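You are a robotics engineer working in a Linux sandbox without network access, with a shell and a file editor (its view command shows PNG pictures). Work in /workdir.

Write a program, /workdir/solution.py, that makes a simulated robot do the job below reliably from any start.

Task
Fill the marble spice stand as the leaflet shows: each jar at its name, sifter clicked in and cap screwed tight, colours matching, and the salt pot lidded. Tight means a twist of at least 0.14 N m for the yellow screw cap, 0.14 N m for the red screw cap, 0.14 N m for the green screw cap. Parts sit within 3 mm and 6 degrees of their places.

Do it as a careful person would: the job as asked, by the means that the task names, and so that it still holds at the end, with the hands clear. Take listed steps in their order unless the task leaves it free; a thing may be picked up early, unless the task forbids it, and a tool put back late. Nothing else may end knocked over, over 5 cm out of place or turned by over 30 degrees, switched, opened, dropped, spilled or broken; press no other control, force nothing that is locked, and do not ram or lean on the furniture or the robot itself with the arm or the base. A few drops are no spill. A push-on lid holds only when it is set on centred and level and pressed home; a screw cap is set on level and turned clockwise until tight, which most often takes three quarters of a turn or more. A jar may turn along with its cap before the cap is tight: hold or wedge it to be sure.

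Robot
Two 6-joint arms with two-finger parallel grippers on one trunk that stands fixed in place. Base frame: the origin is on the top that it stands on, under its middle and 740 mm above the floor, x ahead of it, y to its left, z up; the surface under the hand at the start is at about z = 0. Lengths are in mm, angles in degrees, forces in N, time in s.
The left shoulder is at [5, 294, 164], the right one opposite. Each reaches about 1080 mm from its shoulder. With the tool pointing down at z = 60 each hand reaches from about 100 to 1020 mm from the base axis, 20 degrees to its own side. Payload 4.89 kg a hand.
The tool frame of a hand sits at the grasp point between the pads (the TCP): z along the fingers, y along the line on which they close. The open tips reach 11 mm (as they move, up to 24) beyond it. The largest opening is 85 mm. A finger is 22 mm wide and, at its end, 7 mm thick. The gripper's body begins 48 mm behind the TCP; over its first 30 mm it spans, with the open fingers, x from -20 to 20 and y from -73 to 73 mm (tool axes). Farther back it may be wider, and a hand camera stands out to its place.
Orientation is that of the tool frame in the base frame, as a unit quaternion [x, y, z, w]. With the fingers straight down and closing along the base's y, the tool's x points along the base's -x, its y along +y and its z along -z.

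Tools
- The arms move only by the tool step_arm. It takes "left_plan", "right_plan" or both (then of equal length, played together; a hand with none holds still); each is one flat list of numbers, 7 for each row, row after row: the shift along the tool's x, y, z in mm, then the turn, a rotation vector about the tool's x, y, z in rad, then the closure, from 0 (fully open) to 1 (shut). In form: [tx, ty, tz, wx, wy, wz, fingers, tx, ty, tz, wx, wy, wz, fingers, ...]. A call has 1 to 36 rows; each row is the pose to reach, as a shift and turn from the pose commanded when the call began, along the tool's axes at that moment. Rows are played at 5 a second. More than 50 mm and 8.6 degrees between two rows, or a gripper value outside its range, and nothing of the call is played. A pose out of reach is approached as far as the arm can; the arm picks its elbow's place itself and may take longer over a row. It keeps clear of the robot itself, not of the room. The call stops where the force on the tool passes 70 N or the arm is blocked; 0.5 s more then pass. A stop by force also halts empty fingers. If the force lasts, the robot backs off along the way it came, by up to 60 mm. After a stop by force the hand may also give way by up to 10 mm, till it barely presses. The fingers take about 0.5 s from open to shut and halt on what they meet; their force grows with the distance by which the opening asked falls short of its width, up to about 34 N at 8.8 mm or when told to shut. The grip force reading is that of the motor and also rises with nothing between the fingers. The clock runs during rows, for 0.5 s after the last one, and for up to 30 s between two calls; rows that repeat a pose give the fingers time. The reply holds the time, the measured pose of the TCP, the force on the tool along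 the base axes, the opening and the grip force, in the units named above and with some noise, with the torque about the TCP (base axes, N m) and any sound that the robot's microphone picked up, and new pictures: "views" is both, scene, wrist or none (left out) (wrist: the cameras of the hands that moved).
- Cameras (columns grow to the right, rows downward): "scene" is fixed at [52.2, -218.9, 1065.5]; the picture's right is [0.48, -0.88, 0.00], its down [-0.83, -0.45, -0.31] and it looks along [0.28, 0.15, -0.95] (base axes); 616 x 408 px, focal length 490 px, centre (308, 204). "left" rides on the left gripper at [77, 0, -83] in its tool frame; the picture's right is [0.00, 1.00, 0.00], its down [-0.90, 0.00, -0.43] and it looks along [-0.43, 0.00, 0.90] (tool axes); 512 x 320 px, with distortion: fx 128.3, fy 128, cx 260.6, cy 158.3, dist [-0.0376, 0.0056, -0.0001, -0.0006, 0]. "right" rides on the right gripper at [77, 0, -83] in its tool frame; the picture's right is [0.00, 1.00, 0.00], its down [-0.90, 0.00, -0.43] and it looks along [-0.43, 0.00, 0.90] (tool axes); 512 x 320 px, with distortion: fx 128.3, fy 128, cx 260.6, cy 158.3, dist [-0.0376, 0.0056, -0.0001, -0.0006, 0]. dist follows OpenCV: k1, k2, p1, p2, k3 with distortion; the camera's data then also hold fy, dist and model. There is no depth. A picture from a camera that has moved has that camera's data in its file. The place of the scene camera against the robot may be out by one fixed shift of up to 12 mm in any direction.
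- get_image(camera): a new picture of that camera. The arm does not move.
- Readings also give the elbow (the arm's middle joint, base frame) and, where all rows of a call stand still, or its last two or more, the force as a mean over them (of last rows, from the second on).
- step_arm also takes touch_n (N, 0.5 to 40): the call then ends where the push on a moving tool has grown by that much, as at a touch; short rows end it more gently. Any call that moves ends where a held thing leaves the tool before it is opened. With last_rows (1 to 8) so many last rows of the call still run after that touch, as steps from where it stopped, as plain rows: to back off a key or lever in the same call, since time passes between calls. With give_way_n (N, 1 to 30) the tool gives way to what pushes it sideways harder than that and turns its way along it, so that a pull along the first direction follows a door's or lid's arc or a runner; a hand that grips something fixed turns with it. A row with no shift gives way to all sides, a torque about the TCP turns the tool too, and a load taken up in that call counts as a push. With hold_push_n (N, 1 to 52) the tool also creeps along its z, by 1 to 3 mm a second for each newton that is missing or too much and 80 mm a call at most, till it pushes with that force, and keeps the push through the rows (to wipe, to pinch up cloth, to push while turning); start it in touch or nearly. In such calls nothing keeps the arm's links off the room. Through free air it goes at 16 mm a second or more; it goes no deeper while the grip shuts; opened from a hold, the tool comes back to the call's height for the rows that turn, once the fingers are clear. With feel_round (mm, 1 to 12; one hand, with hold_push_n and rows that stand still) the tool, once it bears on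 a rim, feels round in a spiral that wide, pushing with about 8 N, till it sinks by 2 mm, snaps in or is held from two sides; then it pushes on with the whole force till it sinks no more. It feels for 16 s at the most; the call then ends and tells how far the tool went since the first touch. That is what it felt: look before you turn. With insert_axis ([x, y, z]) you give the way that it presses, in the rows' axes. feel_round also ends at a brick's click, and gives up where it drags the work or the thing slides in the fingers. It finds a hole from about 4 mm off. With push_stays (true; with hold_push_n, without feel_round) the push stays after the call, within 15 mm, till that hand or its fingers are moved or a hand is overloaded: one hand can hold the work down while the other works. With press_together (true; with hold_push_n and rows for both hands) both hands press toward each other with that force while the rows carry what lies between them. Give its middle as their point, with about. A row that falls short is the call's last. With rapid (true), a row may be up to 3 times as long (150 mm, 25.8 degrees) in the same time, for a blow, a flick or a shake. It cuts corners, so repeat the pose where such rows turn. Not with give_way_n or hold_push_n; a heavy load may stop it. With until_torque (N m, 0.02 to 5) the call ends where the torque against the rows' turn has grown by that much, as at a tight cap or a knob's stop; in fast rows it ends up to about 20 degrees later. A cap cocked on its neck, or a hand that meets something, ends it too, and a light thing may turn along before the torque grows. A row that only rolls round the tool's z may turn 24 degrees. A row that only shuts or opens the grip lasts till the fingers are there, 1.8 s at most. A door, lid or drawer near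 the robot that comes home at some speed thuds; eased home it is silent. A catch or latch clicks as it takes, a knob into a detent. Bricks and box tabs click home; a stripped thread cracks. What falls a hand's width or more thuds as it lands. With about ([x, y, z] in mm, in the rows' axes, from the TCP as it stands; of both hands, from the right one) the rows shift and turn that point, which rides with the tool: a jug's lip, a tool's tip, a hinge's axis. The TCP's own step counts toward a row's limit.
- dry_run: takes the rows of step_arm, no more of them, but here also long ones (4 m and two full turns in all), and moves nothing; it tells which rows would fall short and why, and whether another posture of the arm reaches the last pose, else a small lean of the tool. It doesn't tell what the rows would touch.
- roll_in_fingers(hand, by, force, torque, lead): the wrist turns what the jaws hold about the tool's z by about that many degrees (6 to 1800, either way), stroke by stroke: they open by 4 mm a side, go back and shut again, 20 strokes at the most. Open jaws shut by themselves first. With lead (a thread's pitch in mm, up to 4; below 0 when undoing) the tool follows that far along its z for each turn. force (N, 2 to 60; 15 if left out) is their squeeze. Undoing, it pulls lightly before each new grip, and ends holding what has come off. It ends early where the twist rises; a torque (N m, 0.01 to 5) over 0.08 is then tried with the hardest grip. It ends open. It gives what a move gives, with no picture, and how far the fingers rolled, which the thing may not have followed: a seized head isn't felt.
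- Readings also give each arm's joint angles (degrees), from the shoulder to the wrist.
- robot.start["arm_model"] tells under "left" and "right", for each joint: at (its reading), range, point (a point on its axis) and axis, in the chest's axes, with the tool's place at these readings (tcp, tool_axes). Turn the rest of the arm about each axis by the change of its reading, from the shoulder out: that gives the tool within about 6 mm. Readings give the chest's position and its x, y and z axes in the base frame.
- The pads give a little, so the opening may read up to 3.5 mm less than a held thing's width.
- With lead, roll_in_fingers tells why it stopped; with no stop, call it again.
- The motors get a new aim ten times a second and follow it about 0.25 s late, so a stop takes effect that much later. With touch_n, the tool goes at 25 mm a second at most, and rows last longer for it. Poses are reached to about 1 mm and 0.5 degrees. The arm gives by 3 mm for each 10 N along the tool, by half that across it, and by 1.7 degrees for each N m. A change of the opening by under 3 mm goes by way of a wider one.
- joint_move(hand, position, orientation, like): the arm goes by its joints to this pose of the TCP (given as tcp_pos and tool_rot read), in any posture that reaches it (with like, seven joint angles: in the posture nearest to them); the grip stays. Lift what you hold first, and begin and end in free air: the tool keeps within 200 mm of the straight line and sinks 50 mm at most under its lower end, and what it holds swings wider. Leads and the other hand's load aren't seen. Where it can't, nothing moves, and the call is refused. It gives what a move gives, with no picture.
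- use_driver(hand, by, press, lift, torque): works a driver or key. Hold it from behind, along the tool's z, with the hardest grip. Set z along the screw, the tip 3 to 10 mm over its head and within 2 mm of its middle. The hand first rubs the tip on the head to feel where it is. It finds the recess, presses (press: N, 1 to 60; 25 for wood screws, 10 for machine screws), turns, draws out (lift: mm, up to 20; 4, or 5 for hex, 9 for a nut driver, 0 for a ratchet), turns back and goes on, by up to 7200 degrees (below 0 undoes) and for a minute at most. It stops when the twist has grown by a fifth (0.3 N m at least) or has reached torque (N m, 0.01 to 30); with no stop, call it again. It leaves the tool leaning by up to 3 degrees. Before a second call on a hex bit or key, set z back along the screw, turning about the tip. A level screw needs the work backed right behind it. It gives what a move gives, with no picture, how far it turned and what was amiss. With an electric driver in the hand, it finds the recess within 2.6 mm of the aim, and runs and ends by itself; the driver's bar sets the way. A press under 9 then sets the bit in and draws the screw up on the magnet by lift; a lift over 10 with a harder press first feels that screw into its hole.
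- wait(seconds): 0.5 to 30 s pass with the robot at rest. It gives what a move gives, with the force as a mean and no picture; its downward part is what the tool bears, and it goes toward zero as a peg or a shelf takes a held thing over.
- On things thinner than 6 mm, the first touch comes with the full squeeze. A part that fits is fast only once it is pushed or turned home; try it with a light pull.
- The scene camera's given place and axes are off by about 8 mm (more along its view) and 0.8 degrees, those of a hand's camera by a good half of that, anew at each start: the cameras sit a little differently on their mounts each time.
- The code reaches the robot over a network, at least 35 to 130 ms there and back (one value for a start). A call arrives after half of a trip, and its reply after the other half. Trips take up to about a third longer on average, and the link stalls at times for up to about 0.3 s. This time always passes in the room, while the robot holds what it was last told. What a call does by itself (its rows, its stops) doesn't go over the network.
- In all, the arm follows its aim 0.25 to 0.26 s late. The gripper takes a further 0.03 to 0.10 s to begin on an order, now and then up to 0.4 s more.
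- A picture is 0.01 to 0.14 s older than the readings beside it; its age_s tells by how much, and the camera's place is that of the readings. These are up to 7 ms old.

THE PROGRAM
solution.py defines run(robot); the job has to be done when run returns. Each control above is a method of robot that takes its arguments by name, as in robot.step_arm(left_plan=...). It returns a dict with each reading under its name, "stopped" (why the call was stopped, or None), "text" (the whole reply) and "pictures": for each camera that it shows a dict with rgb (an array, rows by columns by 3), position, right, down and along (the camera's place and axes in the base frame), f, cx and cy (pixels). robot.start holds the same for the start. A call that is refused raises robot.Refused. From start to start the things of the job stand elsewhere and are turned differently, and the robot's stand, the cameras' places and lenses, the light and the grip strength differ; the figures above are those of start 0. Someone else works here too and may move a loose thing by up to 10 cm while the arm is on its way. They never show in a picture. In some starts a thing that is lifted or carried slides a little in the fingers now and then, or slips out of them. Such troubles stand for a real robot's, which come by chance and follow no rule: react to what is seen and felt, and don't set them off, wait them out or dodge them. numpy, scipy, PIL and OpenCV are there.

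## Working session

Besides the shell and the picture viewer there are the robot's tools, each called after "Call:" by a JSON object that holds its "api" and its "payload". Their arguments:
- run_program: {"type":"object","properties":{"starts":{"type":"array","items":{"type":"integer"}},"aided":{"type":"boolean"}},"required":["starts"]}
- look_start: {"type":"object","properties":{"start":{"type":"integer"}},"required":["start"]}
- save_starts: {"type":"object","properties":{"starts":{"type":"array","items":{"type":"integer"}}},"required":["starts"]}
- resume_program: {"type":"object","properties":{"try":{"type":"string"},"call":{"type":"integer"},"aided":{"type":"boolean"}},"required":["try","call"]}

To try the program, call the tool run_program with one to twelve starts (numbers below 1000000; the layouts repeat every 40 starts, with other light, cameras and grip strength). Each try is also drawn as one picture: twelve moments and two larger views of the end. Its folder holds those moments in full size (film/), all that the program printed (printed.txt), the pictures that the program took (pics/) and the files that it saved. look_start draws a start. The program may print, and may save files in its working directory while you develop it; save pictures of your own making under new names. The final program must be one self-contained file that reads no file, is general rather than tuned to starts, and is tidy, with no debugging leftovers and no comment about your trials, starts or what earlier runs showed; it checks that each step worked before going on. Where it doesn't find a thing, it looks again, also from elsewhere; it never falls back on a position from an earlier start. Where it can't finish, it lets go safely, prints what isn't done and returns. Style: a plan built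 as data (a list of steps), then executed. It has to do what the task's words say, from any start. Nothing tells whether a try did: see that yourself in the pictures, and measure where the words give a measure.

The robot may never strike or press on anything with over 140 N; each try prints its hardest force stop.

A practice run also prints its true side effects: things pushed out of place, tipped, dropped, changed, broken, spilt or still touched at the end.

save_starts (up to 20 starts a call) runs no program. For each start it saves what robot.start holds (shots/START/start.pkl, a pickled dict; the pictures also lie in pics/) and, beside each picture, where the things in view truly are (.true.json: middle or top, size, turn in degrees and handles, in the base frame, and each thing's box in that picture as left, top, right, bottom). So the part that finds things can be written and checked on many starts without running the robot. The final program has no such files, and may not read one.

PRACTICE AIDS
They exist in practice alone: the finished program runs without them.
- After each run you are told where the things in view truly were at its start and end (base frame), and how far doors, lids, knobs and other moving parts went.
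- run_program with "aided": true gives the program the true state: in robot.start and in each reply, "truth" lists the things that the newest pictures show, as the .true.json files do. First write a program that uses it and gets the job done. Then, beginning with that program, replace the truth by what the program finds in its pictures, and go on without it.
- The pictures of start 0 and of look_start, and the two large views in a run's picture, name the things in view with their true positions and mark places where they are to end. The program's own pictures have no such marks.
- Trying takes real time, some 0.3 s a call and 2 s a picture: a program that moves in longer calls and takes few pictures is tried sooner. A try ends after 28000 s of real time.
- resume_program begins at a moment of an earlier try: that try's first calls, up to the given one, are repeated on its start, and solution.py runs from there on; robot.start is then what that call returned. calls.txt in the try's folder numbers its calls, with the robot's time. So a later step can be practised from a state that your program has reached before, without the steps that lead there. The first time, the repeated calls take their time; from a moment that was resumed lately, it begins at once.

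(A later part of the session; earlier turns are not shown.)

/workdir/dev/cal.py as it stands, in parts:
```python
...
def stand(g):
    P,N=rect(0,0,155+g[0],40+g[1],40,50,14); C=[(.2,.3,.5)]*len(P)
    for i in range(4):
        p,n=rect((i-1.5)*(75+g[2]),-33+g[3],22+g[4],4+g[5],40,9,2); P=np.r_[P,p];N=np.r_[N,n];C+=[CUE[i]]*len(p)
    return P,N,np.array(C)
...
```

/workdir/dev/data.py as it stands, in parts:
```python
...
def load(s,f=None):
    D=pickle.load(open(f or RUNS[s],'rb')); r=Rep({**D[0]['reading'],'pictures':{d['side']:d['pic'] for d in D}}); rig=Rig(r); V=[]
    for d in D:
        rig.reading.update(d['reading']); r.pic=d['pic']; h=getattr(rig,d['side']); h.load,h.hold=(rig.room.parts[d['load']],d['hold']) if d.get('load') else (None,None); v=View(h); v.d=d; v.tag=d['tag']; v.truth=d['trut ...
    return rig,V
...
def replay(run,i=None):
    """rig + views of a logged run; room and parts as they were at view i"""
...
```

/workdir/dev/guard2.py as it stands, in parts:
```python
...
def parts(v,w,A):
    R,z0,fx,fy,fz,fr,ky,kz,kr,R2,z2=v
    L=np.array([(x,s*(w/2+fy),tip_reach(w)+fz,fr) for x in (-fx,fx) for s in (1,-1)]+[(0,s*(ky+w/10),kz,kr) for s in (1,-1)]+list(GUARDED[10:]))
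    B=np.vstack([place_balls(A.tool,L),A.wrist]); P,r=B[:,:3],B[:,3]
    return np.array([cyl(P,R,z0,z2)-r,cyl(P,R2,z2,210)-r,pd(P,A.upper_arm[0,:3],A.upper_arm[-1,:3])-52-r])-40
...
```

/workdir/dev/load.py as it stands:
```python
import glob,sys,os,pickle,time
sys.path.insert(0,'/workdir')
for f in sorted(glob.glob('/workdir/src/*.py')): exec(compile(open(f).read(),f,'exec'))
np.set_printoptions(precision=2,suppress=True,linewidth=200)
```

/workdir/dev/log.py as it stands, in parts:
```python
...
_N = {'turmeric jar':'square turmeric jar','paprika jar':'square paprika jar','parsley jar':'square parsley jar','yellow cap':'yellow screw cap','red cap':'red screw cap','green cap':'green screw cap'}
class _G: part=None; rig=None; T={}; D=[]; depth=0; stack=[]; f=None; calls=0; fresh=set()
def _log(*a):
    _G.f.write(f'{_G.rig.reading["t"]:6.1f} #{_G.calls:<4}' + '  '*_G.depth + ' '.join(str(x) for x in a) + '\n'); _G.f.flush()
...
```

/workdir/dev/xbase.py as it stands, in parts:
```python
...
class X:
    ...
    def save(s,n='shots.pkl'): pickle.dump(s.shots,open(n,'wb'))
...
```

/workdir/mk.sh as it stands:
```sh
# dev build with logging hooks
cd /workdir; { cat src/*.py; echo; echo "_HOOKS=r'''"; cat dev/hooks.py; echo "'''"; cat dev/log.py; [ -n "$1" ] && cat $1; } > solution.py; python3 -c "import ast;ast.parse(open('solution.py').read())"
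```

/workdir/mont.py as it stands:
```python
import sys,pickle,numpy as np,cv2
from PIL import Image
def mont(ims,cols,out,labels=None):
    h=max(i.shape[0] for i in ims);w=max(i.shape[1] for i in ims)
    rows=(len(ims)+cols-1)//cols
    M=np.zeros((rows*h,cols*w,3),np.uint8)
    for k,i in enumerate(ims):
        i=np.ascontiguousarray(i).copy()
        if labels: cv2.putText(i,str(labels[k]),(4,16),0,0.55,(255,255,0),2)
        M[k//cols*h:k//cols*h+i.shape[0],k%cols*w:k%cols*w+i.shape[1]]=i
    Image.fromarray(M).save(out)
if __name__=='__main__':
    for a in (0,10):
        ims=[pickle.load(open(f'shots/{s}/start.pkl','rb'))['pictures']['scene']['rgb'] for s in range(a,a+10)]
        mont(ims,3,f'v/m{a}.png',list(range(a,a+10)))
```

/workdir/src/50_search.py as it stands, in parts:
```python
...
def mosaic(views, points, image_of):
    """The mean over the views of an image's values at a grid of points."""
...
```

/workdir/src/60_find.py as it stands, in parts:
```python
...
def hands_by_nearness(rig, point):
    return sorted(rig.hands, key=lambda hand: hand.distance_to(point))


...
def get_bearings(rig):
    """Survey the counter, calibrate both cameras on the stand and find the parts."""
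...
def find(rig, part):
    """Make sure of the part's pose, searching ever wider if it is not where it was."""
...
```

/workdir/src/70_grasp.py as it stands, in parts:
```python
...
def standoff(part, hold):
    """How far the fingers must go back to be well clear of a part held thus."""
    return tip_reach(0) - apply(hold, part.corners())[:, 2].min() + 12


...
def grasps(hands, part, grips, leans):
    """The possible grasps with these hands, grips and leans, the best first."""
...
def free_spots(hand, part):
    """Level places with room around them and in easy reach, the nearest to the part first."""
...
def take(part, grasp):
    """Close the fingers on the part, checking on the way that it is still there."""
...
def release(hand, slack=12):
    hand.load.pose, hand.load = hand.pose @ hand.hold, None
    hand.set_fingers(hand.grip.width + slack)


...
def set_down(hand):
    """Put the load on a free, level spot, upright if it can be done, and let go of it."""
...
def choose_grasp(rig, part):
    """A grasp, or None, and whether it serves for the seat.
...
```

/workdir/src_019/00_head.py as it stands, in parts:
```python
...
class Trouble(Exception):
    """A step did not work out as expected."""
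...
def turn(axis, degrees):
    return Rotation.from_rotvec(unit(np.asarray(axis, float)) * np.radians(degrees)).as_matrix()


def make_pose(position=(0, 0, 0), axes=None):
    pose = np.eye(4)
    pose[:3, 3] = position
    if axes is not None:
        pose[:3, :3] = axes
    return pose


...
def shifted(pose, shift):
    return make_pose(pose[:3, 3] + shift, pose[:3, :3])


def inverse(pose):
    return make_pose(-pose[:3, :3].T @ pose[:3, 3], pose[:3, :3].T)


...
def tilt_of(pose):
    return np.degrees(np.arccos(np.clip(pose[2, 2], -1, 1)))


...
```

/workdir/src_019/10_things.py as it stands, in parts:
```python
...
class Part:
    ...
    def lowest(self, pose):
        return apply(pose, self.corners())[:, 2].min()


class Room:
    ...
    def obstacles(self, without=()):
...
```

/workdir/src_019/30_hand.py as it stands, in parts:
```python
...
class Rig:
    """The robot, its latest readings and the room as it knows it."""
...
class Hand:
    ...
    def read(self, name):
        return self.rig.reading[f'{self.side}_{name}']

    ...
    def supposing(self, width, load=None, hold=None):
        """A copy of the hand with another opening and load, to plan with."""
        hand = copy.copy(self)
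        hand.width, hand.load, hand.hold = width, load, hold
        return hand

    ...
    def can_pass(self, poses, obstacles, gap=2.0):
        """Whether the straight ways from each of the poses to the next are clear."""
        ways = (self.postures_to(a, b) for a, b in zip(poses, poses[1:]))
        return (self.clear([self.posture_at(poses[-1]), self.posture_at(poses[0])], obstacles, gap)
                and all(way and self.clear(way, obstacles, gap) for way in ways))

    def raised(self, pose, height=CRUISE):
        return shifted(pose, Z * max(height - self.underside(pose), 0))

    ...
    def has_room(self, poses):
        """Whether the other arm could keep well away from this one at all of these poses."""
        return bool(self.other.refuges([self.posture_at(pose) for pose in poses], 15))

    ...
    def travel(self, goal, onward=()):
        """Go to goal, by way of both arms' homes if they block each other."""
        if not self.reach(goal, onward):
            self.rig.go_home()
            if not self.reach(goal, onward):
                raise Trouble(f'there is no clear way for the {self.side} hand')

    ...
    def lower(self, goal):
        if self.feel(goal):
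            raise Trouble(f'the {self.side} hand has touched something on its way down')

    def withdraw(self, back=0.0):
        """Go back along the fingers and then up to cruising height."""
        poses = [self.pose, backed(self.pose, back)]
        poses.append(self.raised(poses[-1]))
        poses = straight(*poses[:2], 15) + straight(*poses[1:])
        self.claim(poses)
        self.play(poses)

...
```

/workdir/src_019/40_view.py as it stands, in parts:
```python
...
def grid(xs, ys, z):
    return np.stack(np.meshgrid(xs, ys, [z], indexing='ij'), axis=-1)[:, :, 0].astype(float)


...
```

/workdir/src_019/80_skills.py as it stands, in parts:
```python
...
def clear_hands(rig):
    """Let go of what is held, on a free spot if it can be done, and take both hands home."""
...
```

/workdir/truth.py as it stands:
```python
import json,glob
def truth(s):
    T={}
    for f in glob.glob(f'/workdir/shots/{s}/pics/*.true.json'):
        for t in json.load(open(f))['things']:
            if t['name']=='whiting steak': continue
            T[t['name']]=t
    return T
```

```bash
cd /workdir; cat > dev/x3.py <<'EOF'


def _truth(p):
    t=_G.T[_N.get(p.name,p.name)]; return f"true {t['centre']} tilt {t['tilt']}"

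def _stand(rig,part):
    for _ in range(5):
        find(rig, part); _log('NOW',part.name,_truth(part))
        grasp, direct = choose_grasp(rig, part)
        if direct: return
        if grasp is None: raise Trouble('no grasp')
        take(part, grasp); grasp.hand.withdraw(standoff(part, grasp.hold)); set_down(grasp.hand)
    raise Trouble('not stood')

def _flip(rig, part):
    _stand(rig,part); room=rig.room
    for g in itertools.islice(grasps(hands_by_nearness(rig,part.middle),part,part.kind.grips[:1],[50,-50,60,-60,40,-40]),30):
        hand=g.hand; laden=hand.supposing(g.grip.width,part,g.hold); obst=room.obstacles([part]); found=None
        for tilt,dz,spot,yaw,spin in itertools.product((140,130,120),(10,25,40),free_spots(hand,part)[:3],range(0,360,30),(0,180)):
            axes=turn(Z,yaw)@turn(Y,tilt)@turn(Z,spin)
            rest=make_pose(spot-axes[:,2]*part.height/2,axes); rest=shifted(rest,Z*(spot[2]+dz-part.lowest(rest))); pose=rest@inverse(g.hold)
            if tilt_of(pose)>95 and laden.can_pass([laden.raised(pose),pose],obst,4) and laden.has_room([pose]): found=pose; break
        if found is not None: break
    _log('FLIP',tilt,dz)
    take(part,g); hand.withdraw(standoff(part,g.hold)); hand.travel(hand.raised(found),[found]); hand.lower(found)
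    release(hand,30); hand.withdraw(30); part.pose,part.flat=make_pose(spot),False

def _run(robot):
    rig=Rig(robot); room=rig.room; get_bearings(rig)
    k=int(abs(room.stand[0,3]))%3; c=('yellow','red','green')
    for n in [c[k]+' cap',c[k]+' sifter','salt pot lid']:
        p=room.parts[n]
        try:
            _flip(rig,p); _stand(rig,p); _log('RECOVERED',p.name,_truth(p))
        except Trouble as t: _log('FAILED',t,_truth(p)); clear_hands(rig)
    clear_hands(rig)
EOF
sh mk.sh dev/x3.py
```

```text
(no output)
```

Call:
{"api": "run_program", "payload": {"starts": [0,4,8,13], "aided": true}}

```text
start 0: the program ran to its end; ended at 333 s after 166 calls; force stops 0; side effects: sr sifter parsley is still touched; picture: runs/029_start0/film.png
truly, at the start (base frame, mm): marble spice stand middle [336.0, -64.0, 20.0], turned -90.0 degrees; square turmeric jar middle [223.0, 188.0, 52.0], turned 41.0 degrees; square paprika jar middle [407.0, 250.0, 52.0], turned -96.0 degrees; square parsley jar middle [351.0, 338.0, 44.0], turned 156.0 degrees; salt pot middle [423.0, 104.0, 32.0], turned -140.0 degrees; salt pot lid middle [471.0, -383.0, 22.0], turned 53.0 degrees; yellow sifter middle [189.0, -426.0, 5.0], turned -175.0 degrees; yellow screw cap middle [393.0, -456.0, 18.0], turned 105.0 degrees; red sifter middle [304.0, -458.0, 13.0], turned 103.0 degrees; red screw cap middle [365.0, -302.0, 18.0], turned 111.0 degrees; green sifter middle [246.0, -289.0, 13.0], turned 143.0 degrees; green screw cap middle [365.0, -372.0, 18.0], turned 103.0 degrees; grey cap board middle [365.0, -372.0, 4.0], turned -77.0 degrees; spice stand leaflet middle [634.0, -93.0, 133.0], turned -90.0 degrees; beige jar board middle [331.0, 210.0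, 4.0], turned -85.0 degrees; whiting steak middle [592.0, 359.0, 17.0], turned -84.0 degrees
truly, at the end (base frame, mm): marble spice stand middle [336.0, -64.0, 20.0], turned -90.0 degrees; square turmeric jar middle [223.0, 188.0, 52.0], turned 41.0 degrees; square paprika jar middle [407.0, 250.0, 52.0], turned -96.0 degrees; square parsley jar middle [351.0, 338.0, 44.0], turned 156.0 degrees; salt pot middle [423.0, 104.0, 32.0], turned -140.0 degrees; yellow sifter middle [189.0, -426.0, 5.0], turned -175.0 degrees; red sifter middle [302.0, -462.0, 13.0], turned 101.0 degrees; green sifter middle [232.0, -192.0, 131.0], turned 172.0 degrees; green screw cap middle [460.0, -100.0, 10.0], turned 126.0 degrees; grey cap board middle [364.0, -378.0, 4.0], turned -79.0 degrees; beige jar board middle [331.0, 210.0, 4.0], turned -85.0 degrees; whiting steak middle [592.0, 359.0, 17.0], turned -84.0 degrees; whiting steak middle [592.0, 424.0, 17.0], turned 95.0 degrees; spice stand leaflet middle [634.0, -93.0, 133.0], turned -90.0 degrees; whiting steak middle [591.0, 483.0, 17.0], turned -102.0 degrees; whiting dish middle [620.0, 422.0, 6.0], turned -90.0 degrees
Traceback (most recent call last):
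  File "solution.py", line 2163, in run
    try: _run(robot)
         ~~~~^^^^^^^
  File "solution.py", line 2200, in _run
    _flip(rig,p); _stand(rig,p); _log('RECOVERED',p.name,_truth(p))
    ~~~~~^^^^^^^
  File "solution.py", line 2191, in _flip
    take(part,g); hand.withdraw(standoff(part,g.hold)); hand.travel(hand.raised(found),[found]); hand.lower(found)
                                                                    ~~~~~~~~~~~^^^^^^^
  File "solution.py", line 556, in raised
    return shifted(pose, Z * max(height - self.underside(pose), 0))
                                          ~~~~~~~~~~~~~~^^^^^^
  File "solution.py", line 535, in underside
    low = (place_balls(pose, finger_balls(self.width)) @ [0, 0, 1, -1]).min()
           ~~~~~~~~~~~^^^^^^^^^^^^^^^^^^^^^^^^^^^^^^^^
  File "solution.py", line 374, in place_balls
    return np.c_[apply(pose, balls[:, :3]), balls[:, 3]]
                 ~~~~~^^^^^^^^^^^^^^^^^^^^
  File "solution.py", line 55, in apply
    return np.asarray(points, float) @ pose[:3, :3].T + pose[:3, 3]
                                       ~~~~^^^^^^^^
TypeError: 'NoneType' object is not subscriptable

start 4: the program ran to its end; ended at 344 s after 181 calls; force stops 0; side effects: none; picture: runs/029_start4/film.png
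truly, at the start (base frame, mm): marble spice stand middle [348.0, 19.0, 20.0], turned -77.0 degrees; square turmeric jar middle [232.0, 99.0, 44.0], turned 13.0 degrees; square paprika jar middle [409.0, 292.0, 52.0], turned 72.0 degrees; salt pot middle [350.0, 229.0, 36.0], turned 167.0 degrees; salt pot lid middle [456.0, -252.0, 22.0], turned 79.0 degrees; yellow sifter middle [182.0, -328.0, 5.0], turned -76.0 degrees; yellow screw cap middle [401.0, -395.0, 18.0], turned 32.0 degrees; red sifter middle [240.0, -395.0, 13.0], turned 137.0 degrees; red screw cap middle [311.0, -204.0, 18.0], turned -96.0 degrees; green sifter middle [182.0, -190.0, 5.0], turned -158.0 degrees; green screw cap middle [341.0, -284.0, 18.0], turned 4.0 degrees; spice stand leaflet middle [605.0, 51.0, 133.0], turned -85.0 degrees; grey cap board middle [349.0, -286.0, 4.0], turned -89.0 degrees; beige jar board middle [334.0, 314.0, 4.0], turned -100.0 degrees; whiting steak middle [592.0, 459.0, 17.0], turned -84.0 degrees; whiting steak middle [648.0, 461.0, 17.0], turned 98.0 degrees
truly, at the end (base frame, mm): marble spice stand middle [348.0, 19.0, 20.0], turned -77.0 degrees; square turmeric jar middle [232.0, 99.0, 44.0], turned 13.0 degrees; square paprika jar middle [409.0, 292.0, 52.0], turned 72.0 degrees; square parsley jar middle [200.0, 371.0, 47.0], turned 60.0 degrees; salt pot middle [350.0, 229.0, 36.0], turned 167.0 degrees; salt pot lid middle [413.0, -148.0, 14.0], turned 64.0 degrees; yellow sifter middle [224.0, -77.0, 5.0], turned -69.0 degrees; yellow screw cap middle [358.0, -461.0, 10.0], turned -64.0 degrees; red sifter middle [240.0, -395.0, 13.0], turned 137.0 degrees; red screw cap middle [311.0, -204.0, 18.0], turned -96.0 degrees; green sifter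 middle [182.0, -190.0, 5.0], turned -158.0 degrees; green screw cap middle [341.0, -284.0, 18.0], turned 4.0 degrees; whiting steak middle [592.0, 459.0, 17.0], turned -84.0 degrees; beige jar board middle [334.0, 314.0, 4.0], turned -100.0 degrees; grey cap board middle [349.0, -286.0, 4.0], turned -89.0 degrees; whiting steak middle [592.0, 523.0, 17.0], turned 95.0 degrees

start 8: the program ran to its end; ended at 239 s after 110 calls; force stops 0; side effects: sr sifter parsley is still touched; picture: runs/029_start8/film.png
truly, at the start (base frame, mm): marble spice stand middle [300.0, -7.0, 20.0], turned 6.0 degrees; square turmeric jar middle [227.0, 264.0, 52.0], turned -135.0 degrees; square paprika jar middle [486.0, 330.0, 44.0], turned 88.0 degrees; salt pot middle [350.0, 286.0, 36.0], turned 168.0 degrees; salt pot lid middle [362.0, -216.0, 22.0], turned -106.0 degrees; yellow sifter middle [155.0, -239.0, 10.0], turned -60.0 degrees; yellow screw cap middle [257.0, -426.0, 10.0], turned -28.0 degrees; red screw cap middle [282.0, -205.0, 18.0], turned 95.0 degrees; green sifter middle [201.0, -164.0, 10.0], turned -22.0 degrees; green screw cap middle [270.0, -269.0, 18.0], turned -72.0 degrees; spice stand leaflet middle [581.0, 42.0, 133.0], turned -90.0 degrees; whiting steak middle [598.0, 461.0, 17.0], turned 98.0 degrees; whiting steak middle [542.0, 459.0, 17.0], turned -84.0 degrees; whiting steak middle [597.0, 521.0, 17.0], turned -98.0 degrees; whiting steak middle [542.0, 523.0, 17.0], turned 95.0 degrees; whiting dish middle [570.0, 522.0, 6.0], turned -90.0 degrees
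truly, at the end (base frame, mm): marble spice stand middle [300.0, -7.0, 20.0], turned 6.0 degrees; square turmeric jar middle [227.0, 264.0, 52.0], turned -135.0 degrees; square paprika jar middle [486.0, 330.0, 44.0], turned 88.0 degrees; square parsley jar middle [279.0, 403.0, 52.0], turned 31.0 degrees; salt pot middle [350.0, 286.0, 36.0], turned 168.0 degrees; salt pot lid middle [362.0, -216.0, 22.0], turned -106.0 degrees; red sifter middle [12.0, -302.0, 5.0], turned -171.0 degrees; red screw cap middle [282.0, -205.0, 18.0], turned 95.0 degrees; green sifter middle [213.0, -135.0, 129.0], turned -33.0 degrees; green screw cap middle [392.0, -340.0, 18.0], turned 172.0 degrees; grey cap board middle [289.0, -275.0, 4.0], turned -85.0 degrees; spice stand leaflet middle [581.0, 42.0, 133.0], turned -90.0 degrees
the right arm was held up: stopped in row 2 (right hand): the arm was blocked (hand on something outside); the commanded pose is now the measured one
the right arm was held up: stopped in row 2 (right hand): the arm was blocked (hand on something outside); the commanded pose is now the measured one
the right arm was held up: stopped in row 2 (right hand): the arm was blocked (hand on something outside); the commanded pose is now the measured one
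Traceback (most recent call last):
  File "solution.py", line 2163, in run
    try: _run(robot)
         ~~~~^^^^^^^
  File "solution.py", line 2200, in _run
    _flip(rig,p); _stand(rig,p); _log('RECOVERED',p.name,_truth(p))
    ~~~~~^^^^^^^
  File "solution.py", line 2191, in _flip
    take(part,g); hand.withdraw(standoff(part,g.hold)); hand.travel(hand.raised(found),[found]); hand.lower(found)
                                                                    ~~~~~~~~~~~^^^^^^^
  File "solution.py", line 556, in raised
    return shifted(pose, Z * max(height - self.underside(pose), 0))
                                          ~~~~~~~~~~~~~~^^^^^^
  File "solution.py", line 535, in underside
    low = (place_balls(pose, finger_balls(self.width)) @ [0, 0, 1, -1]).min()
           ~~~~~~~~~~~^^^^^^^^^^^^^^^^^^^^^^^^^^^^^^^^
  File "solution.py", line 374, in place_balls
    return np.c_[apply(pose, balls[:, :3]), balls[:, 3]]
                 ~~~~~^^^^^^^^^^^^^^^^^^^^
  File "solution.py", line 55, in apply
    return np.asarray(points, float) @ pose[:3, :3].T + pose[:3, 3]
                                       ~~~~^^^^^^^^
TypeError: 'NoneType' object is not subscriptable

start 13: the program ran to its end; ended at 463 s after 233 calls; force stops 0; side effects: none; picture: runs/029_start13/film.png
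truly, at the start (base frame, mm): marble spice stand middle [350.0, -24.0, 20.0], turned 92.0 degrees; square turmeric jar middle [127.0, 167.0, 44.0], turned 87.0 degrees; square paprika jar middle [374.0, 366.0, 49.0], turned -41.0 degrees; square parsley jar middle [217.0, 437.0, 44.0], turned -16.0 degrees; salt pot middle [370.0, 201.0, 36.0], turned -160.0 degrees; salt pot lid middle [447.0, -277.0, 22.0], turned 99.0 degrees; yellow sifter middle [189.0, -361.0, 5.0], turned 165.0 degrees; yellow screw cap middle [367.0, -394.0, 18.0], turned -13.0 degrees; red sifter middle [253.0, -414.0, 13.0], turned 62.0 degrees; red screw cap middle [323.0, -249.0, 18.0], turned -114.0 degrees; green sifter middle [213.0, -158.0, 5.0], turned 45.0 degrees; green screw cap middle [348.0, -325.0, 18.0], turned -94.0 degrees; spice stand leaflet middle [610.0, -8.0, 133.0], turned -93.0 degrees; beige jar board middle [340.0, 252.0, 4.0], turned -90.0 degrees; whiting steak middle [592.0, 409.0, 17.0], turned -84.0 degrees; whiting steak middle [648.0, 411.0, 17.0], turned 98.0 degrees
truly, at the end (base frame, mm): marble spice stand middle [350.0, -24.0, 20.0], turned 92.0 degrees; square turmeric jar middle [127.0, 167.0, 44.0], turned 87.0 degrees; square paprika jar middle [374.0, 366.0, 49.0], turned -41.0 degrees; square parsley jar middle [217.0, 437.0, 44.0], turned -16.0 degrees; salt pot middle [370.0, 201.0, 36.0], turned -160.0 degrees; salt pot lid middle [381.0, -232.0, 22.0], turned 54.0 degrees; yellow sifter middle [178.0, -361.0, 5.0], turned 172.0 degrees; yellow screw cap middle [344.0, -385.0, 18.0], turned -11.0 degrees; red sifter middle [195.0, -49.0, 5.0], turned -169.0 degrees; red screw cap middle [521.0, -462.0, 10.0], turned -71.0 degrees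; green sifter middle [213.0, -158.0, 5.0], turned 45.0 degrees; green screw cap middle [322.0, -317.0, 18.0], turned -92.0 degrees; whiting steak middle [592.0, 409.0, 17.0], turned -84.0 degrees; whiting steak middle [592.0, 473.0, 17.0], turned 95.0 degrees; grey cap board middle [314.0, -315.0, 4.0], turned -88.0 degrees; whiting steak middle [591.0, 533.0, 17.0], turned -102.0 degrees
```

```bash
cd /workdir; cat lg.sh; for s in 0 4 8 13; do echo "== $s"; grep -E "FLIP|NOW|RECOV|FAILED|TROUBLE|take  ?[lr]|take [lr]|blocked|inspect" runs/029_start$s/log.txt | cut -c1-190 | head -60; done
```

```text
# lg.sh run from-pattern lines
sed -E 's/stopped in row [0-9]+ \([a-z]+ hand\): the force on the tool changed by as much as was asked[^[]*/touch /; s/\{"(left|right).*//' runs/$1/log.txt | awk -v p="$2" 'f||$0~p{f=1;print}' | head -${3:-40} | cut -c1-${4:-220}
== 0
 117.6 #52  inspect v22 True [ 364.5 -372.1   18. ] flat True err [-0.5 -0.1 -0. ] tilt 0.0/0
 117.6 #52  NOW green cap true [365.0, -372.0, 18.0] tilt 0
 117.6 #52  FLIP 120 40
 117.6 #52  take right grip 44 open 68 lean 40 tooltilt 40 yaw 78
 164.2 #75  inspect v26 False [ 457.9 -214.8   10. ] flat False err [-0.1  0.2  0. ] tilt 180.0/180
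 171.2 #81  inspect v29 True [ 458.1 -214.7   10. ] flat False err [0.1 0.3 0. ] tilt 180.0/180
 171.2 #81  NOW green cap true [458.0, -215.0, 10.0] tilt 180
 171.2 #81  take right grip 44 open 68 lean 130 tooltilt 50 yaw -90
 221.2 #107 inspect v34 True [ 465.6 -159.2   21.3] flat False err [-0.4  0.8 -0.7] tilt 89.3/90
 221.2 #107 NOW green cap true [466.0, -160.0, 22.0] tilt 90
 221.2 #107 take right grip 44 open 68 lean 40 tooltilt 49 yaw 89
 262.0 #128 inspect v39 True [ 459.7 -100.3   10. ] flat True err [-0.3 -0.3  0. ] tilt 0.0/0
 262.0 #128 NOW green cap true [460.0, -100.0, 10.0] tilt 0
 262.0 #128 RECOVERED green cap true [460.0, -100.0, 10.0] tilt 0
 269.5 #134 inspect v42 True [ 247.6 -291.2   13. ] flat True err [-0.4 -0.2  0. ] tilt 0.0/0
 269.5 #134 NOW green sifter true [248.0, -291.0, 13.0] tilt 0
 269.5 #134 take right grip 36 open 60 lean 15 tooltilt 15 yaw 28
 303.3 #155 inspect v47 True [ 220.1 -180.3    5. ] flat True err [ 0.1 -0.3  0. ] tilt 0.0/0
 303.3 #155 NOW green sifter true [220.0, -180.0, 5.0] tilt 0
 303.3 #155 FLIP 120 40
 303.3 #155 take right grip 36 open 60 lean 40 tooltilt 40 yaw -45
    _flip(rig,p); _stand(rig,p); _log('RECOVERED',p.name,_truth(p))
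== 4
 111.9 #51  inspect v22 True [ 401.8 -394.7   18. ] flat True err [ 0.8  0.3 -0. ] tilt 0.0/0
 111.9 #51  NOW yellow cap true [401.0, -395.0, 18.0] tilt 0
 111.9 #51  FLIP 120 40
 111.9 #51  take right grip 44 open 68 lean 40 tooltilt 40 yaw 69
 152.5 #70  inspect v26 False [ 419.6 -424.6   10. ] flat False err [0.6 0.4 0. ] tilt 180.0/180
 159.3 #76  inspect v29 True [ 419.6 -425.    10. ] flat False err [ 0.6 -0.   0. ] tilt 180.0/180
 159.3 #76  NOW yellow cap true [419.0, -425.0, 10.0] tilt 180
 159.3 #76  take right grip 44 open 68 lean 130 tooltilt 50 yaw -60
 201.6 #98  inspect v34 True [ 408.5 -466.1   23. ] flat False err [ 0.5 -0.1  1. ] tilt 88.7/90
 201.6 #98  NOW yellow cap true [408.0, -466.0, 22.0] tilt 90
 201.6 #98  take right grip 44 open 68 lean 40 tooltilt 49 yaw 60
 246.5 #123 inspect v39 True [ 358.2 -460.8   10. ] flat True err [ 0.2  0.2 -0. ] tilt 0.0/0
 246.5 #123 NOW yellow cap true [358.0, -461.0, 10.0] tilt 0
 246.5 #123 RECOVERED yellow cap true [358.0, -461.0, 10.0] tilt 0
 253.9 #129 inspect v42 True [ 182.1 -328.1    5. ] flat True err [ 0.1 -0.1  0. ] tilt 0.0/0
 253.9 #129 NOW yellow sifter true [182.0, -328.0, 5.0] tilt 0
 253.9 #129 take right grip 36 open 60 lean 30 tooltilt 30 yaw 36
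 279.1 #145   TROUBLE in set_down : the yellow sifter has left the fingers l [301.8 302.  262.9] F [-0.4  0.6 -0.4] w 85.0 r [224.5 -74.8  98.1] F [ 0.   0.4 -0.5] w 0.0
 279.1 #145 FAILED the yellow sifter has left the fingers true [224.0, -77.0, 5.0] tilt 180
 293.2 #154 inspect v47 True [ 456.1 -252.2   22. ] flat True err [ 0.1 -0.2 -0. ] tilt 0.0/0
 293.2 #154 NOW salt pot lid true [456.0, -252.0, 22.0] tilt 0
 293.2 #154 FLIP 120 40
 293.2 #154 take right grip 18 open 42 lean 40 tooltilt 40 yaw -2
 333.0 #174 inspect v51 False [ 413.2 -148.6   14. ] flat True err [ 0.2 -0.6 -0. ] tilt 0.0/0
 339.7 #180 inspect v54 True [ 413.2 -148.5   14. ] flat True err [ 0.2 -0.5  0. ] tilt 0.0/0
 339.7 #180 NOW salt pot lid true [413.0, -148.0, 14.0] tilt 0
 339.7 #180 RECOVERED salt pot lid true [413.0, -148.0, 14.0] tilt 0
== 8
 117.5 #51  inspect v22 True [ 270.4 -269.2   18. ] flat True err [ 0.4 -0.2 -0. ] tilt 0.0/0
 117.5 #51  NOW green cap true [270.0, -269.0, 18.0] tilt 0
 117.5 #51  FLIP 120 40
 117.5 #51  take right grip 44 open 68 lean 40 tooltilt 40 yaw -84
 154.3 #67  > r  | stopped in row 3 (right hand): the arm was blocked (hand on something outside); the commanded pose is now the measured one [ 365.8 -338.2   71.6] F [-1.6  0.7  1.4] w 74.3
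 154.3 #67  FAILED the right arm was held up: stopped in row 3 (right hand): the arm was blocked (hand on something outside); the commanded pose is now the measured one true [392.0, -340.0, 
 155.2 #68  > r  | stopped in row 2 (right hand): the arm was blocked (hand on something outside); the commanded pose is now the measured one [ 365.4 -337.    75.8] F [-0.2 -0.4  0.3] w 74.3
 156.2 #69  > r  | stopped in row 2 (right hand): the arm was blocked (hand on something outside); the commanded pose is now the measured one [ 365.4 -336.7   80. ] F [-0.3 -0.9  0.3] w 74.3
 157.2 #70  > r  | stopped in row 2 (right hand): the arm was blocked (hand on something outside); the commanded pose is now the measured one [ 365.3 -336.    83.8] F [ 0.4 -0.5 -0.3] w 74.3
 166.2 #76  inspect v26 True [ 200.9 -163.7    9. ] flat False err [-0.1  0.3 -1. ] tilt 20.6/23
 166.2 #76  NOW green sifter true [201.0, -164.0, 10.0] tilt 23
 166.2 #76  take right grip 36 open 60 lean 15 tooltilt 6 yaw 99
 204.6 #99  inspect v31 True [ 222.9 -119.     5. ] flat True err [-0.1 -0.   0. ] tilt 0.0/0
 204.6 #99  NOW green sifter true [223.0, -119.0, 5.0] tilt 0
 204.6 #99  FLIP 120 40
 204.6 #99  take left grip 36 open 48 lean 40 tooltilt 40 yaw -117
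    _flip(rig,p); _stand(rig,p); _log('RECOVERED',p.name,_truth(p))
== 13
 115.7 #52  inspect v22 True [ 322.8 -249.    18. ] flat True err [-0.2  0.  -0. ] tilt 0.0/0
 115.7 #52  NOW red cap true [323.0, -249.0, 18.0] tilt 0
 115.7 #52  FLIP 120 40
 115.7 #52  take right grip 44 open 68 lean 40 tooltilt 40 yaw 139
 162.2 #73  inspect v26 False [ 499.9 -410.9   10. ] flat False err [-0.1  0.1  0. ] tilt 180.0/180
 169.4 #79  inspect v29 True [ 500.  -410.9   10. ] flat False err [0.  0.1 0. ] tilt 180.0/180
 169.4 #79  NOW red cap true [500.0, -411.0, 10.0] tilt 180
 169.4 #79  take right grip 44 open 68 lean 130 tooltilt 50 yaw -60
 214.0 #100 inspect v34 True [ 525.9 -419.5   21.6] flat False err [-0.1  0.5 -0.4] tilt 90.7/90
 214.0 #100 NOW red cap true [526.0, -420.0, 22.0] tilt 90
 214.0 #100 take right grip 44 open 68 lean 60 tooltilt 31 yaw 88
 262.7 #123 inspect v39 True [ 520.4 -461.3   10. ] flat True err [-0.6  0.7 -0. ] tilt 0.0/0
 262.7 #123 NOW red cap true [521.0, -462.0, 10.0] tilt 0
 262.7 #123 RECOVERED red cap true [521.0, -462.0, 10.0] tilt 0
 270.5 #129 inspect v42 True [ 253.  -413.8   13. ] flat True err [-0.   0.2  0. ] tilt 0.0/0
 270.5 #129 NOW red sifter true [253.0, -414.0, 13.0] tilt 0
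 270.5 #129 take right grip 36 open 60 lean 15 tooltilt 15 yaw 8
 306.1 #152 inspect v47 True [ 339.7 -478.3    5. ] flat True err [-0.3  0.7 -0. ] tilt 0.0/0
 306.1 #152 NOW red sifter true [340.0, -479.0, 5.0] tilt 0
 306.1 #152 FLIP 120 40
 306.1 #152 take right grip 36 open 60 lean 40 tooltilt 40 yaw 60
 353.0 #173 inspect v51 True [ 288.4 -239.1   13. ] flat False err [ 0.4 -0.1  0. ] tilt 180.0/180
 353.0 #173 NOW red sifter true [288.0, -239.0, 13.0] tilt 180
 353.0 #173 take right grip 28 open 52 lean 130 tooltilt 50 yaw -45
 394.9 #194 inspect v56 False [194.3 -48.8   5. ] flat True err [-0.7  0.2 -0. ] tilt 0.0/0
 401.7 #200 inspect v59 True [194.3 -48.8   5. ] flat True err [-0.7  0.2  0. ] tilt 0.0/0
 401.7 #200 NOW red sifter true [195.0, -49.0, 5.0] tilt 0
 401.7 #200 RECOVERED red sifter true [195.0, -49.0, 5.0] tilt 0
 410.0 #206 inspect v62 True [ 446.6 -276.8   22. ] flat True err [-0.4  0.2 -0. ] tilt 0.0/0
 410.0 #206 NOW salt pot lid true [447.0, -277.0, 22.0] tilt 0
 410.0 #206 FLIP 120 40
 410.0 #206 take right grip 18 open 42 lean 40 tooltilt 40 yaw -14
 447.9 #225 inspect v66 False [ 380.8 -231.8   22. ] flat True err [-0.2  0.2 -0. ] tilt 0.0/0
 455.6 #231 inspect v69 True [ 380.8 -231.6   22. ] flat True err [-0.2  0.4 -0. ] tilt 0.0/0
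 455.6 #231 NOW salt pot lid true [381.0, -232.0, 22.0] tilt 0
 455.6 #231 RECOVERED salt pot lid true [381.0, -232.0, 22.0] tilt 0
```

```bash
cd /workdir; cat dev/data.py; python3 - <<'EOF'
import pickle
for run in ('029_start13','029_start0'):
    D=pickle.load(open(f'runs/{run}/data.pkl','rb')); last=None
    for i,d in enumerate(D):
        t=d['truth'].get('grey cap board')
        if t and (t['centre'],t['yaw'])!=last:
            last=(t['centre'],t['yaw']); print(run,i,d['call'],d['reading']['t'],d['tag'],last)
EOF
sed -n '1,200p' runs/029_start13/log.txt | awk '$1>110 && $1<215' | cut -c1-200; grep -n "" runs/029_start8/calls.txt | sed -n 62,72p | cut -c1-300
```

```text
exec(open('/workdir/dev/load.py').read()); exec(open('/workdir/dev/fake.py').read())
from mont import mont
RUNS={int(f.split('start')[1].split('/')[0]):f for f in sorted(glob.glob('/workdir/runs/01[13]_*/data.pkl'))}
class Rep(Fake):
    def get_image(s,camera): return {'pictures':{camera:s.pic}}
def load(s,f=None):
    D=pickle.load(open(f or RUNS[s],'rb')); r=Rep({**D[0]['reading'],'pictures':{d['side']:d['pic'] for d in D}}); rig=Rig(r); V=[]
    for d in D:
        rig.reading.update(d['reading']); r.pic=d['pic']; h=getattr(rig,d['side']); h.load,h.hold=(rig.room.parts[d['load']],d['hold']) if d.get('load') else (None,None); v=View(h); v.d=d; v.tag=d['tag']; v.truth=d['truth']; V.append(v)
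    return rig,V
def tr(v,name): return v.truth.get(NAMES.get(name,name))
def crop(v,p,r=40,z=3,draw=None):
    u=v.pixels(np.array(p,float)); M=np.array([[z,0,z*(r-u[0])],[0,z,z*(r-u[1])]])
    im=cv2.warpAffine(np.clip(v.rgb,0,255).astype(np.uint8),M,(int(2*r*z),int(2*r*z)),flags=cv2.INTER_CUBIC)
    for pts,c in draw or []:
        for q in pts: cv2.circle(im,tuple(int(x*8) for x in M@[*q,1]),8,c,-1,shift=3)
    return im
def loadc(s):
    rig,V=load(s); M=pickle.load(open('/workdir/dev/mounts.pkl','rb'))
    for h in rig.hands: h.mount[:]=M[s,h.side]
    return rig,V
def samp(v,P):
    m=v.pixels(P).astype(np.float32); return cv2.remap(v.rgb,m,None,cv2.INTER_CUBIC)
def tpose(v,n):
    r=Room(); room_from_truth(r,v.truth); return r.parts[n].pose
def setup(s):
    rig,V=loadc(s); W=[v for v in V if v.tag=='survey']; room=rig.room; T=V[-1].truth
    room_from_truth(room,T); room.left_wall=search_left_wall(W)
    room.boards={side:make_pose((*T[n]['centre'][:2],0),turn(Z,T[n]['yaw']+90)) for side,n in (('left','beige jar board'),('right','grey cap board'))}
    return rig,V,W
def replay(run,i=None):
    """rig + views of a logged run; room and parts as they were at view i"""
    D=pickle.load(open(f'/workdir/runs/{run}/data.pkl','rb'))
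    for d in D: d['pic']['rgb']=cv2.imdecode(d['pic']['rgb'],1)
    r=Rep({**D[0]['reading'],'pictures':{d['side']:d['pic'] for d in D}}); rig=Rig(r); V=[]; room=rig.room
    def at(d):
        rig.reading.update(d['reading']); r.st.update(d['reading']); r.pic=d['pic']; h=getattr(rig,d['side'])
        for g in rig.hands: g.width=g.opening=min(g.read('grip_width'),85); g.load=None
        h.load,h.hold=(room.parts[d['load']],d['hold']) if d.get('load') else (None,None); h.grip=d["grip"] and (Grip(*d["grip"]) if len(d["grip"])==5 else Grip(*d["grip"][:3],4*(d["grip"][2]<10),d["grip"][3])); return h
    for d in D:
        h=at(d); v=View(h); v.d=d; v.tag=d['tag']; v.truth=d['truth']; V.append(v)
    for h in rig.hands: h.mount[:]=[d['mount'] for d in D if d['side']==h.side][-1]
    def goto(i):
        d=D[i]; h=at(d); vars(room).update(d['room'])
        for n,(p,f,t) in d['parts'].items(): q=room.parts[n]; q.pose,q.flat,q.fitted=p,f,t
        return h
    rig.goto=goto
    if i is not None: goto(i)
    return rig,V
def show(v,p,pose,r=28,z=5,shape=None,ob=None):
    shape=shape or partial(part_edges,p); e=shape(apply(inverse(pose),v.eye)); P=apply(pose,e.points); P=P[v.sees(P,ob)]
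    s=sight(v,shape,pose,2.5,ob); d=[(v.pixels(P),(255,0,255))] if len(P) else []
    if s: d.append((s.pixels,(0,255,255)))
    return crop(v,apply(pose,Z*(p.height/2 if p else 40)),r=r,z=z,draw=d)
029_start13 0 6 7.3 get_bearings/survey ([340.0, -323.0, 4.0], -90.0)
029_start13 64 221 443.9 inspect ([314.0, -315.0, 4.0], -88.0)
029_start0 0 6 6.6 get_bearings/survey ([365.0, -372.0, 4.0], -77.0)
029_start0 31 95 195.6 set_down ([364.0, -378.0, 4.0], -79.0)
 115.7 #52  inspect v22 True [ 322.8 -249.    18. ] flat True err [-0.2  0.  -0. ] tilt 0.0/0
 115.7 #52  NOW red cap true [323.0, -249.0, 18.0] tilt 0
 115.7 #52  FLIP 120 40
 115.7 #52  take right grip 44 open 68 lean 40 tooltilt 40 yaw 139
 129.3 #56    track_part v23 red cap agreed 0.95 moved [ 0.5 -0.9 -0. ] err [ 0.2 -0.9 -0. ] tilt 0.0/0
 136.3 #61  take v23 done w 43.7
 151.9 #66  release v23 [ 511.5 -392.9   61.7]
 162.2 #73  inspect v26 False [ 499.9 -410.9   10. ] flat False err [-0.1  0.1  0. ] tilt 180.0/180
 169.4 #79  inspect v29 True [ 500.  -410.9   10. ] flat False err [0.  0.1 0. ] tilt 180.0/180
 169.4 #79  NOW red cap true [500.0, -411.0, 10.0] tilt 180
 169.4 #79  take right grip 44 open 68 lean 130 tooltilt 50 yaw -60
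 179.6 #83    track_part v30 red cap agreed 0.80 moved [ 0.1 -0.4  0.4] err [ 0.1 -0.4  0.4] tilt 180.0/180
 185.7 #87  take v30 done w 43.5
 187.7 #88  set_down 
 187.7 #89    check_hold v31 err [-0.3  0.5 -0.2] tilt 179.9/180 gripz -3.7
 202.1 #92    > r touch_n=3 | touch [ 540.5 -406.4   30.1] F [-0.6  0.8  1. ] w 43.5 
 203.5 #93    release v31 [ 540.5 -406.4   30.1]
 214.0 #100 inspect v34 True [ 525.9 -419.5   21.6] flat False err [-0.1  0.5 -0.4] tilt 90.7/90
 214.0 #100 NOW red cap true [526.0, -420.0, 22.0] tilt 90
 214.0 #100 take right grip 44 open 68 lean 60 tooltilt 31 yaw 88
62:62 140.5 s step_arm
63:63 142.3 s step_arm
64:64 147.8 s step_arm
65:65 151.6 s step_arm
66:66 153.2 s step_arm
67:67 154.3 s step_arm
68:68 155.2 s step_arm
69:69 156.2 s step_arm
70:70 157.2 s step_arm
71:71 162.1 s step_arm
72:72 162.2 s get_image
```

View /workdir/runs/029_start8/film.png

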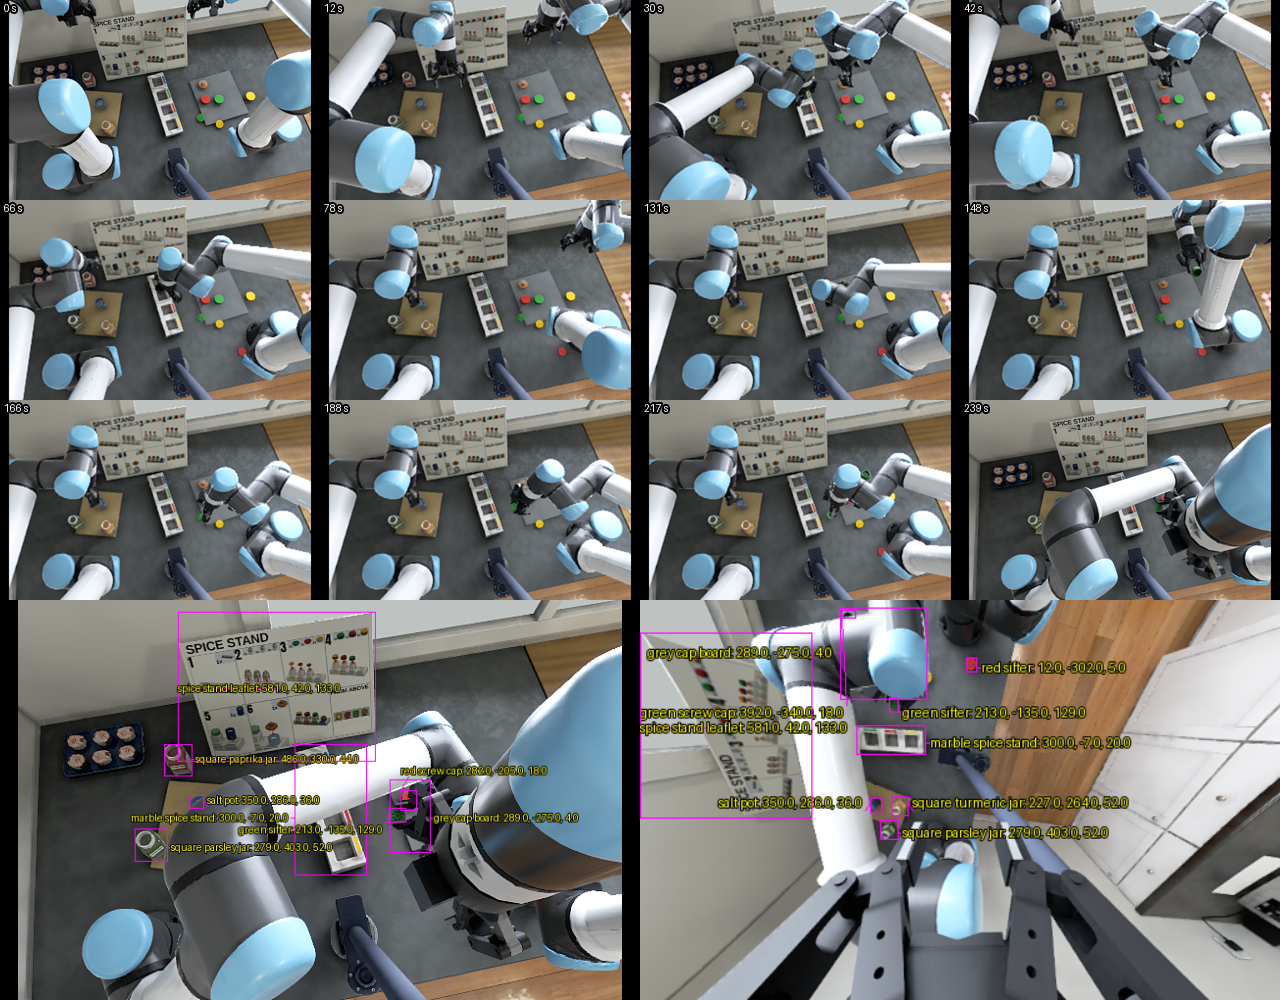

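```bash
cd /workdir; ls runs/029_start8/film runs/029_start13/film; awk '$1>405' runs/029_start13/log.txt | cut -c1-200;  awk '$1>115 && $1<166' runs/029_start8/log.txt | cut -c1-250; python3 - <<'EOF'
import json,glob
import numpy as np
exec(open('truth.py').read())
for s in range(0,40):
    T=truth(s); 
    T={t['name']:t for t in T} if isinstance(T,list) else T
    print(s,[ (n[:7],T[n]['centre'][0]) for n in ('spice stand leaflet','whiting dish') if n in T],end='; ')
EOF
```

```text
runs/029_start13/film:
00_0s.png
01_16s.png
02_42s.png
03_74s.png
04_121s.png
05_152s.png
06_180s.png
07_229s.png
08_273s.png
09_320s.png
10_398s.png
11_463s.png

runs/029_start8/film:
00_0s.png
01_12s.png
02_30s.png
03_42s.png
04_66s.png
05_78s.png
06_131s.png
07_148s.png
08_166s.png
09_188s.png
10_217s.png
11_239s.png
        turmeric jar: [126.7 167.5  44. ] flat True err [-0.3  0.5  0. ] tilt 0.0/0 dyaw -0.1
        paprika jar: [373.8 365.1  49.5] flat False err [-0.2 -0.9  0.5] tilt 13.4/12
        parsley jar: [216.3 436.9  44. ] flat True err [-0.7 -0.1  0. ] tilt 0.0/0 dyaw -0.3
        yellow sifter: [ 188.6 -361.3    5. ] flat True err [-0.4 -0.3 -0. ] tilt 0.0/0
        red sifter: [ 252.5 -414.6   13. ] flat True err [-0.5 -0.6 -0. ] tilt 0.0/0
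        green sifter: [ 212.6 -158.7    5. ] flat True err [-0.4 -0.7 -0. ] tilt 0.0/0
        yellow cap: [ 366.5 -393.8   18. ] flat True err [-0.5  0.2  0. ] tilt 0.0/0
        red cap: [ 322.8 -248.5   18. ] flat True err [-0.2  0.5  0. ] tilt 0.0/0
        green cap: [ 347.6 -324.7   18. ] flat True err [-0.4  0.3  0. ] tilt 0.0/0
        salt pot: [370.4 201.1  35.5] flat True err [ 0.4  0.1 -0.5] tilt 0.0/0
        salt pot lid: [ 446.  -277.1   22. ] flat True err [-1.  -0.1 -0. ] tilt 0.0/0
 410.0 #206 inspect v62 True [ 446.6 -276.8   22. ] flat True err [-0.4  0.2 -0. ] tilt 0.0/0
 410.0 #206 NOW salt pot lid true [447.0, -277.0, 22.0] tilt 0
 410.0 #206 FLIP 120 40
 410.0 #206 take right grip 18 open 42 lean 40 tooltilt 40 yaw -14
 420.4 #210   track_part v63 salt pot lid agreed 0.65 moved [ 2.3 -0.9 -0. ] err [ 1.9 -0.6 -0. ] tilt 0.0/0
 425.9 #214 take v63 done w 17.5
 437.7 #218 release v63 [ 412.5 -282.    61.6]
 447.9 #225 adopt v66 green cap score 0.87 [ 322.  -316.5   18. ] err [-0.   0.5  0. ] tilt 0.0/0
 447.9 #225 inspect v66 False [ 380.8 -231.8   22. ] flat True err [-0.2  0.2 -0. ] tilt 0.0/0
 455.6 #231 inspect v69 True [ 380.8 -231.6   22. ] flat True err [-0.2  0.4 -0. ] tilt 0.0/0
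 455.6 #231 NOW salt pot lid true [381.0, -232.0, 22.0] tilt 0
 455.6 #231 RECOVERED salt pot lid true [381.0, -232.0, 22.0] tilt 0
 462.6 #233 END cpu 98 views 70
 117.5 #51  inspect v22 True [ 270.4 -269.2   18. ] flat True err [ 0.4 -0.2 -0. ] tilt 0.0/0
 117.5 #51  NOW green cap true [270.0, -269.0, 18.0] tilt 0
 117.5 #51  FLIP 120 40
 117.5 #51  take right grip 44 open 68 lean 40 tooltilt 40 yaw -84
 130.8 #55    track_part v23 green cap agreed 0.70 moved [0.1 2.1 0. ] err [0.5 1.9 0. ] tilt 0.0/0
 140.5 #62  take v23 done w 43.1
 153.2 #66  release v23 [ 360.1 -338.7   69.7]
 154.3 #67  > r  | stopped in row 3 (right hand): the arm was blocked (hand on something outside); the commanded pose is now the measured one [ 365.8 -338.2   71.6] F [-1.6  0.7  1.4] w 74.3 {'the right wrist leant on something, up to 25 N': '', 'sto
 154.3 #67  FAILED the right arm was held up: stopped in row 3 (right hand): the arm was blocked (hand on something outside); the commanded pose is now the measured one true [392.0, -340.0, 18.0] tilt 180
 155.2 #68  > r  | stopped in row 2 (right hand): the arm was blocked (hand on something outside); the commanded pose is now the measured one [ 365.4 -337.    75.8] F [-0.2 -0.4  0.3] w 74.3 {'the right wrist leant on something, up to 86 N': '', 'har
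 156.2 #69  > r  | stopped in row 2 (right hand): the arm was blocked (hand on something outside); the commanded pose is now the measured one [ 365.4 -336.7   80. ] F [-0.3 -0.9  0.3] w 74.3 {'the right wrist leant on something, up to 68 N': '', 'har
 157.2 #70  > r  | stopped in row 2 (right hand): the arm was blocked (hand on something outside); the commanded pose is now the measured one [ 365.3 -336.    83.8] F [ 0.4 -0.5 -0.3] w 74.3 {'the right wrist leant on something, up to 66 N': '', 'har
0 [('spice s', 634.0)]; 1 [('spice s', 603.0)]; 2 [('spice s', 601.0)]; 3 [('spice s', 623.0)]; 4 [('spice s', 605.0)]; 5 [('spice s', 630.0)]; 6 [('spice s', 626.0)]; 7 [('spice s', 614.0)]; 8 [('spice s', 581.0), ('whiting', 570.0)]; 9 [('spice s', 613.0)]; 10 [('spice s', 603.0)]; 11 [('spice s', 577.0)]; 12 [('spice s', 619.0)]; 13 [('spice s', 610.0)]; 14 [('spice s', 623.0)]; 15 [('spice s', 570.0)]; 16 [('spice s', 618.0)]; 17 [('spice s', 632.0)]; 18 [('spice s', 617.0)]; 19 [('spice s', 556.0)]; 20 [('spice s', 575.0)]; 21 [('spice s', 609.0)]; 22 [('spice s', 620.0)]; 23 [('spice s', 625.0)]; 24 [('spice s', 575.0)]; 25 [('spice s', 566.0)]; 26 [('spice s', 622.0)]; 27 [('spice s', 624.0)]; 28 [('spice s', 620.0)]; 29 [('spice s', 599.0)]; 30 [('spice s', 620.0)]; 31 [('spice s', 625.0)]; 32 [('spice s', 630.0)]; 33 [('spice s', 627.0)]; 34 [('spice s', 566.0)]; 35 [('spice s', 607.0)]; 36 [('spice s', 626.0)]; 37 [('spice s', 614.0)]; 38 [('spice s', 568.0)]; 39 [('spice s', 573.0)]; 
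```

```bash
cd /workdir; grep -l "leant" runs/*/log.txt; grep -h "leant" runs/029_start8/log.txt | cut -c200-700; cat > /tmp/w.py <<'EOF'
exec(open('dev/data.py').read())
ims=[];lab=[]
for run in ('029_start8','023_start19','023_start25','029_start0','023_start20','023_start24'):
    rig,V=replay(run,20); W=[v for v in V[:20]]
    P=grid(np.arange(760,480,-1.0),np.arange(700,-700,-1.0),0)
    im=np.dstack([mosaic(W,P,lambda v:v.rgb[...,c].copy()) for c in range(3)])
    im=np.clip(im*1.2,0,255).astype(np.uint8).copy()
    for x in (700,685,650,600): im[760-x,::4]=(255,0,0) if x!=685 else (0,255,0)
    ims.append(im); lab.append(run)
from PIL import Image
Image.fromarray(np.vstack(ims)).save('v/wall.png')
EOF
python3 /tmp/w.py
```

```text
runs/029_start8/log.txt
ght wrist leant on something, up to 25 N': '', 'stops so far': 1}
ght wrist leant on something, up to 86 N': '', 'hardest press of base, trunk or arm so far': '80 N', 'stops so far': 2}
ght wrist leant on something, up to 68 N': '', 'hardest press of base, trunk or arm so far': '80 N', 'stops so far': 3}
ght wrist leant on something, up to 66 N': '', 'hardest press of base, trunk or arm so far': '80 N', 'stops so far': 4}
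```

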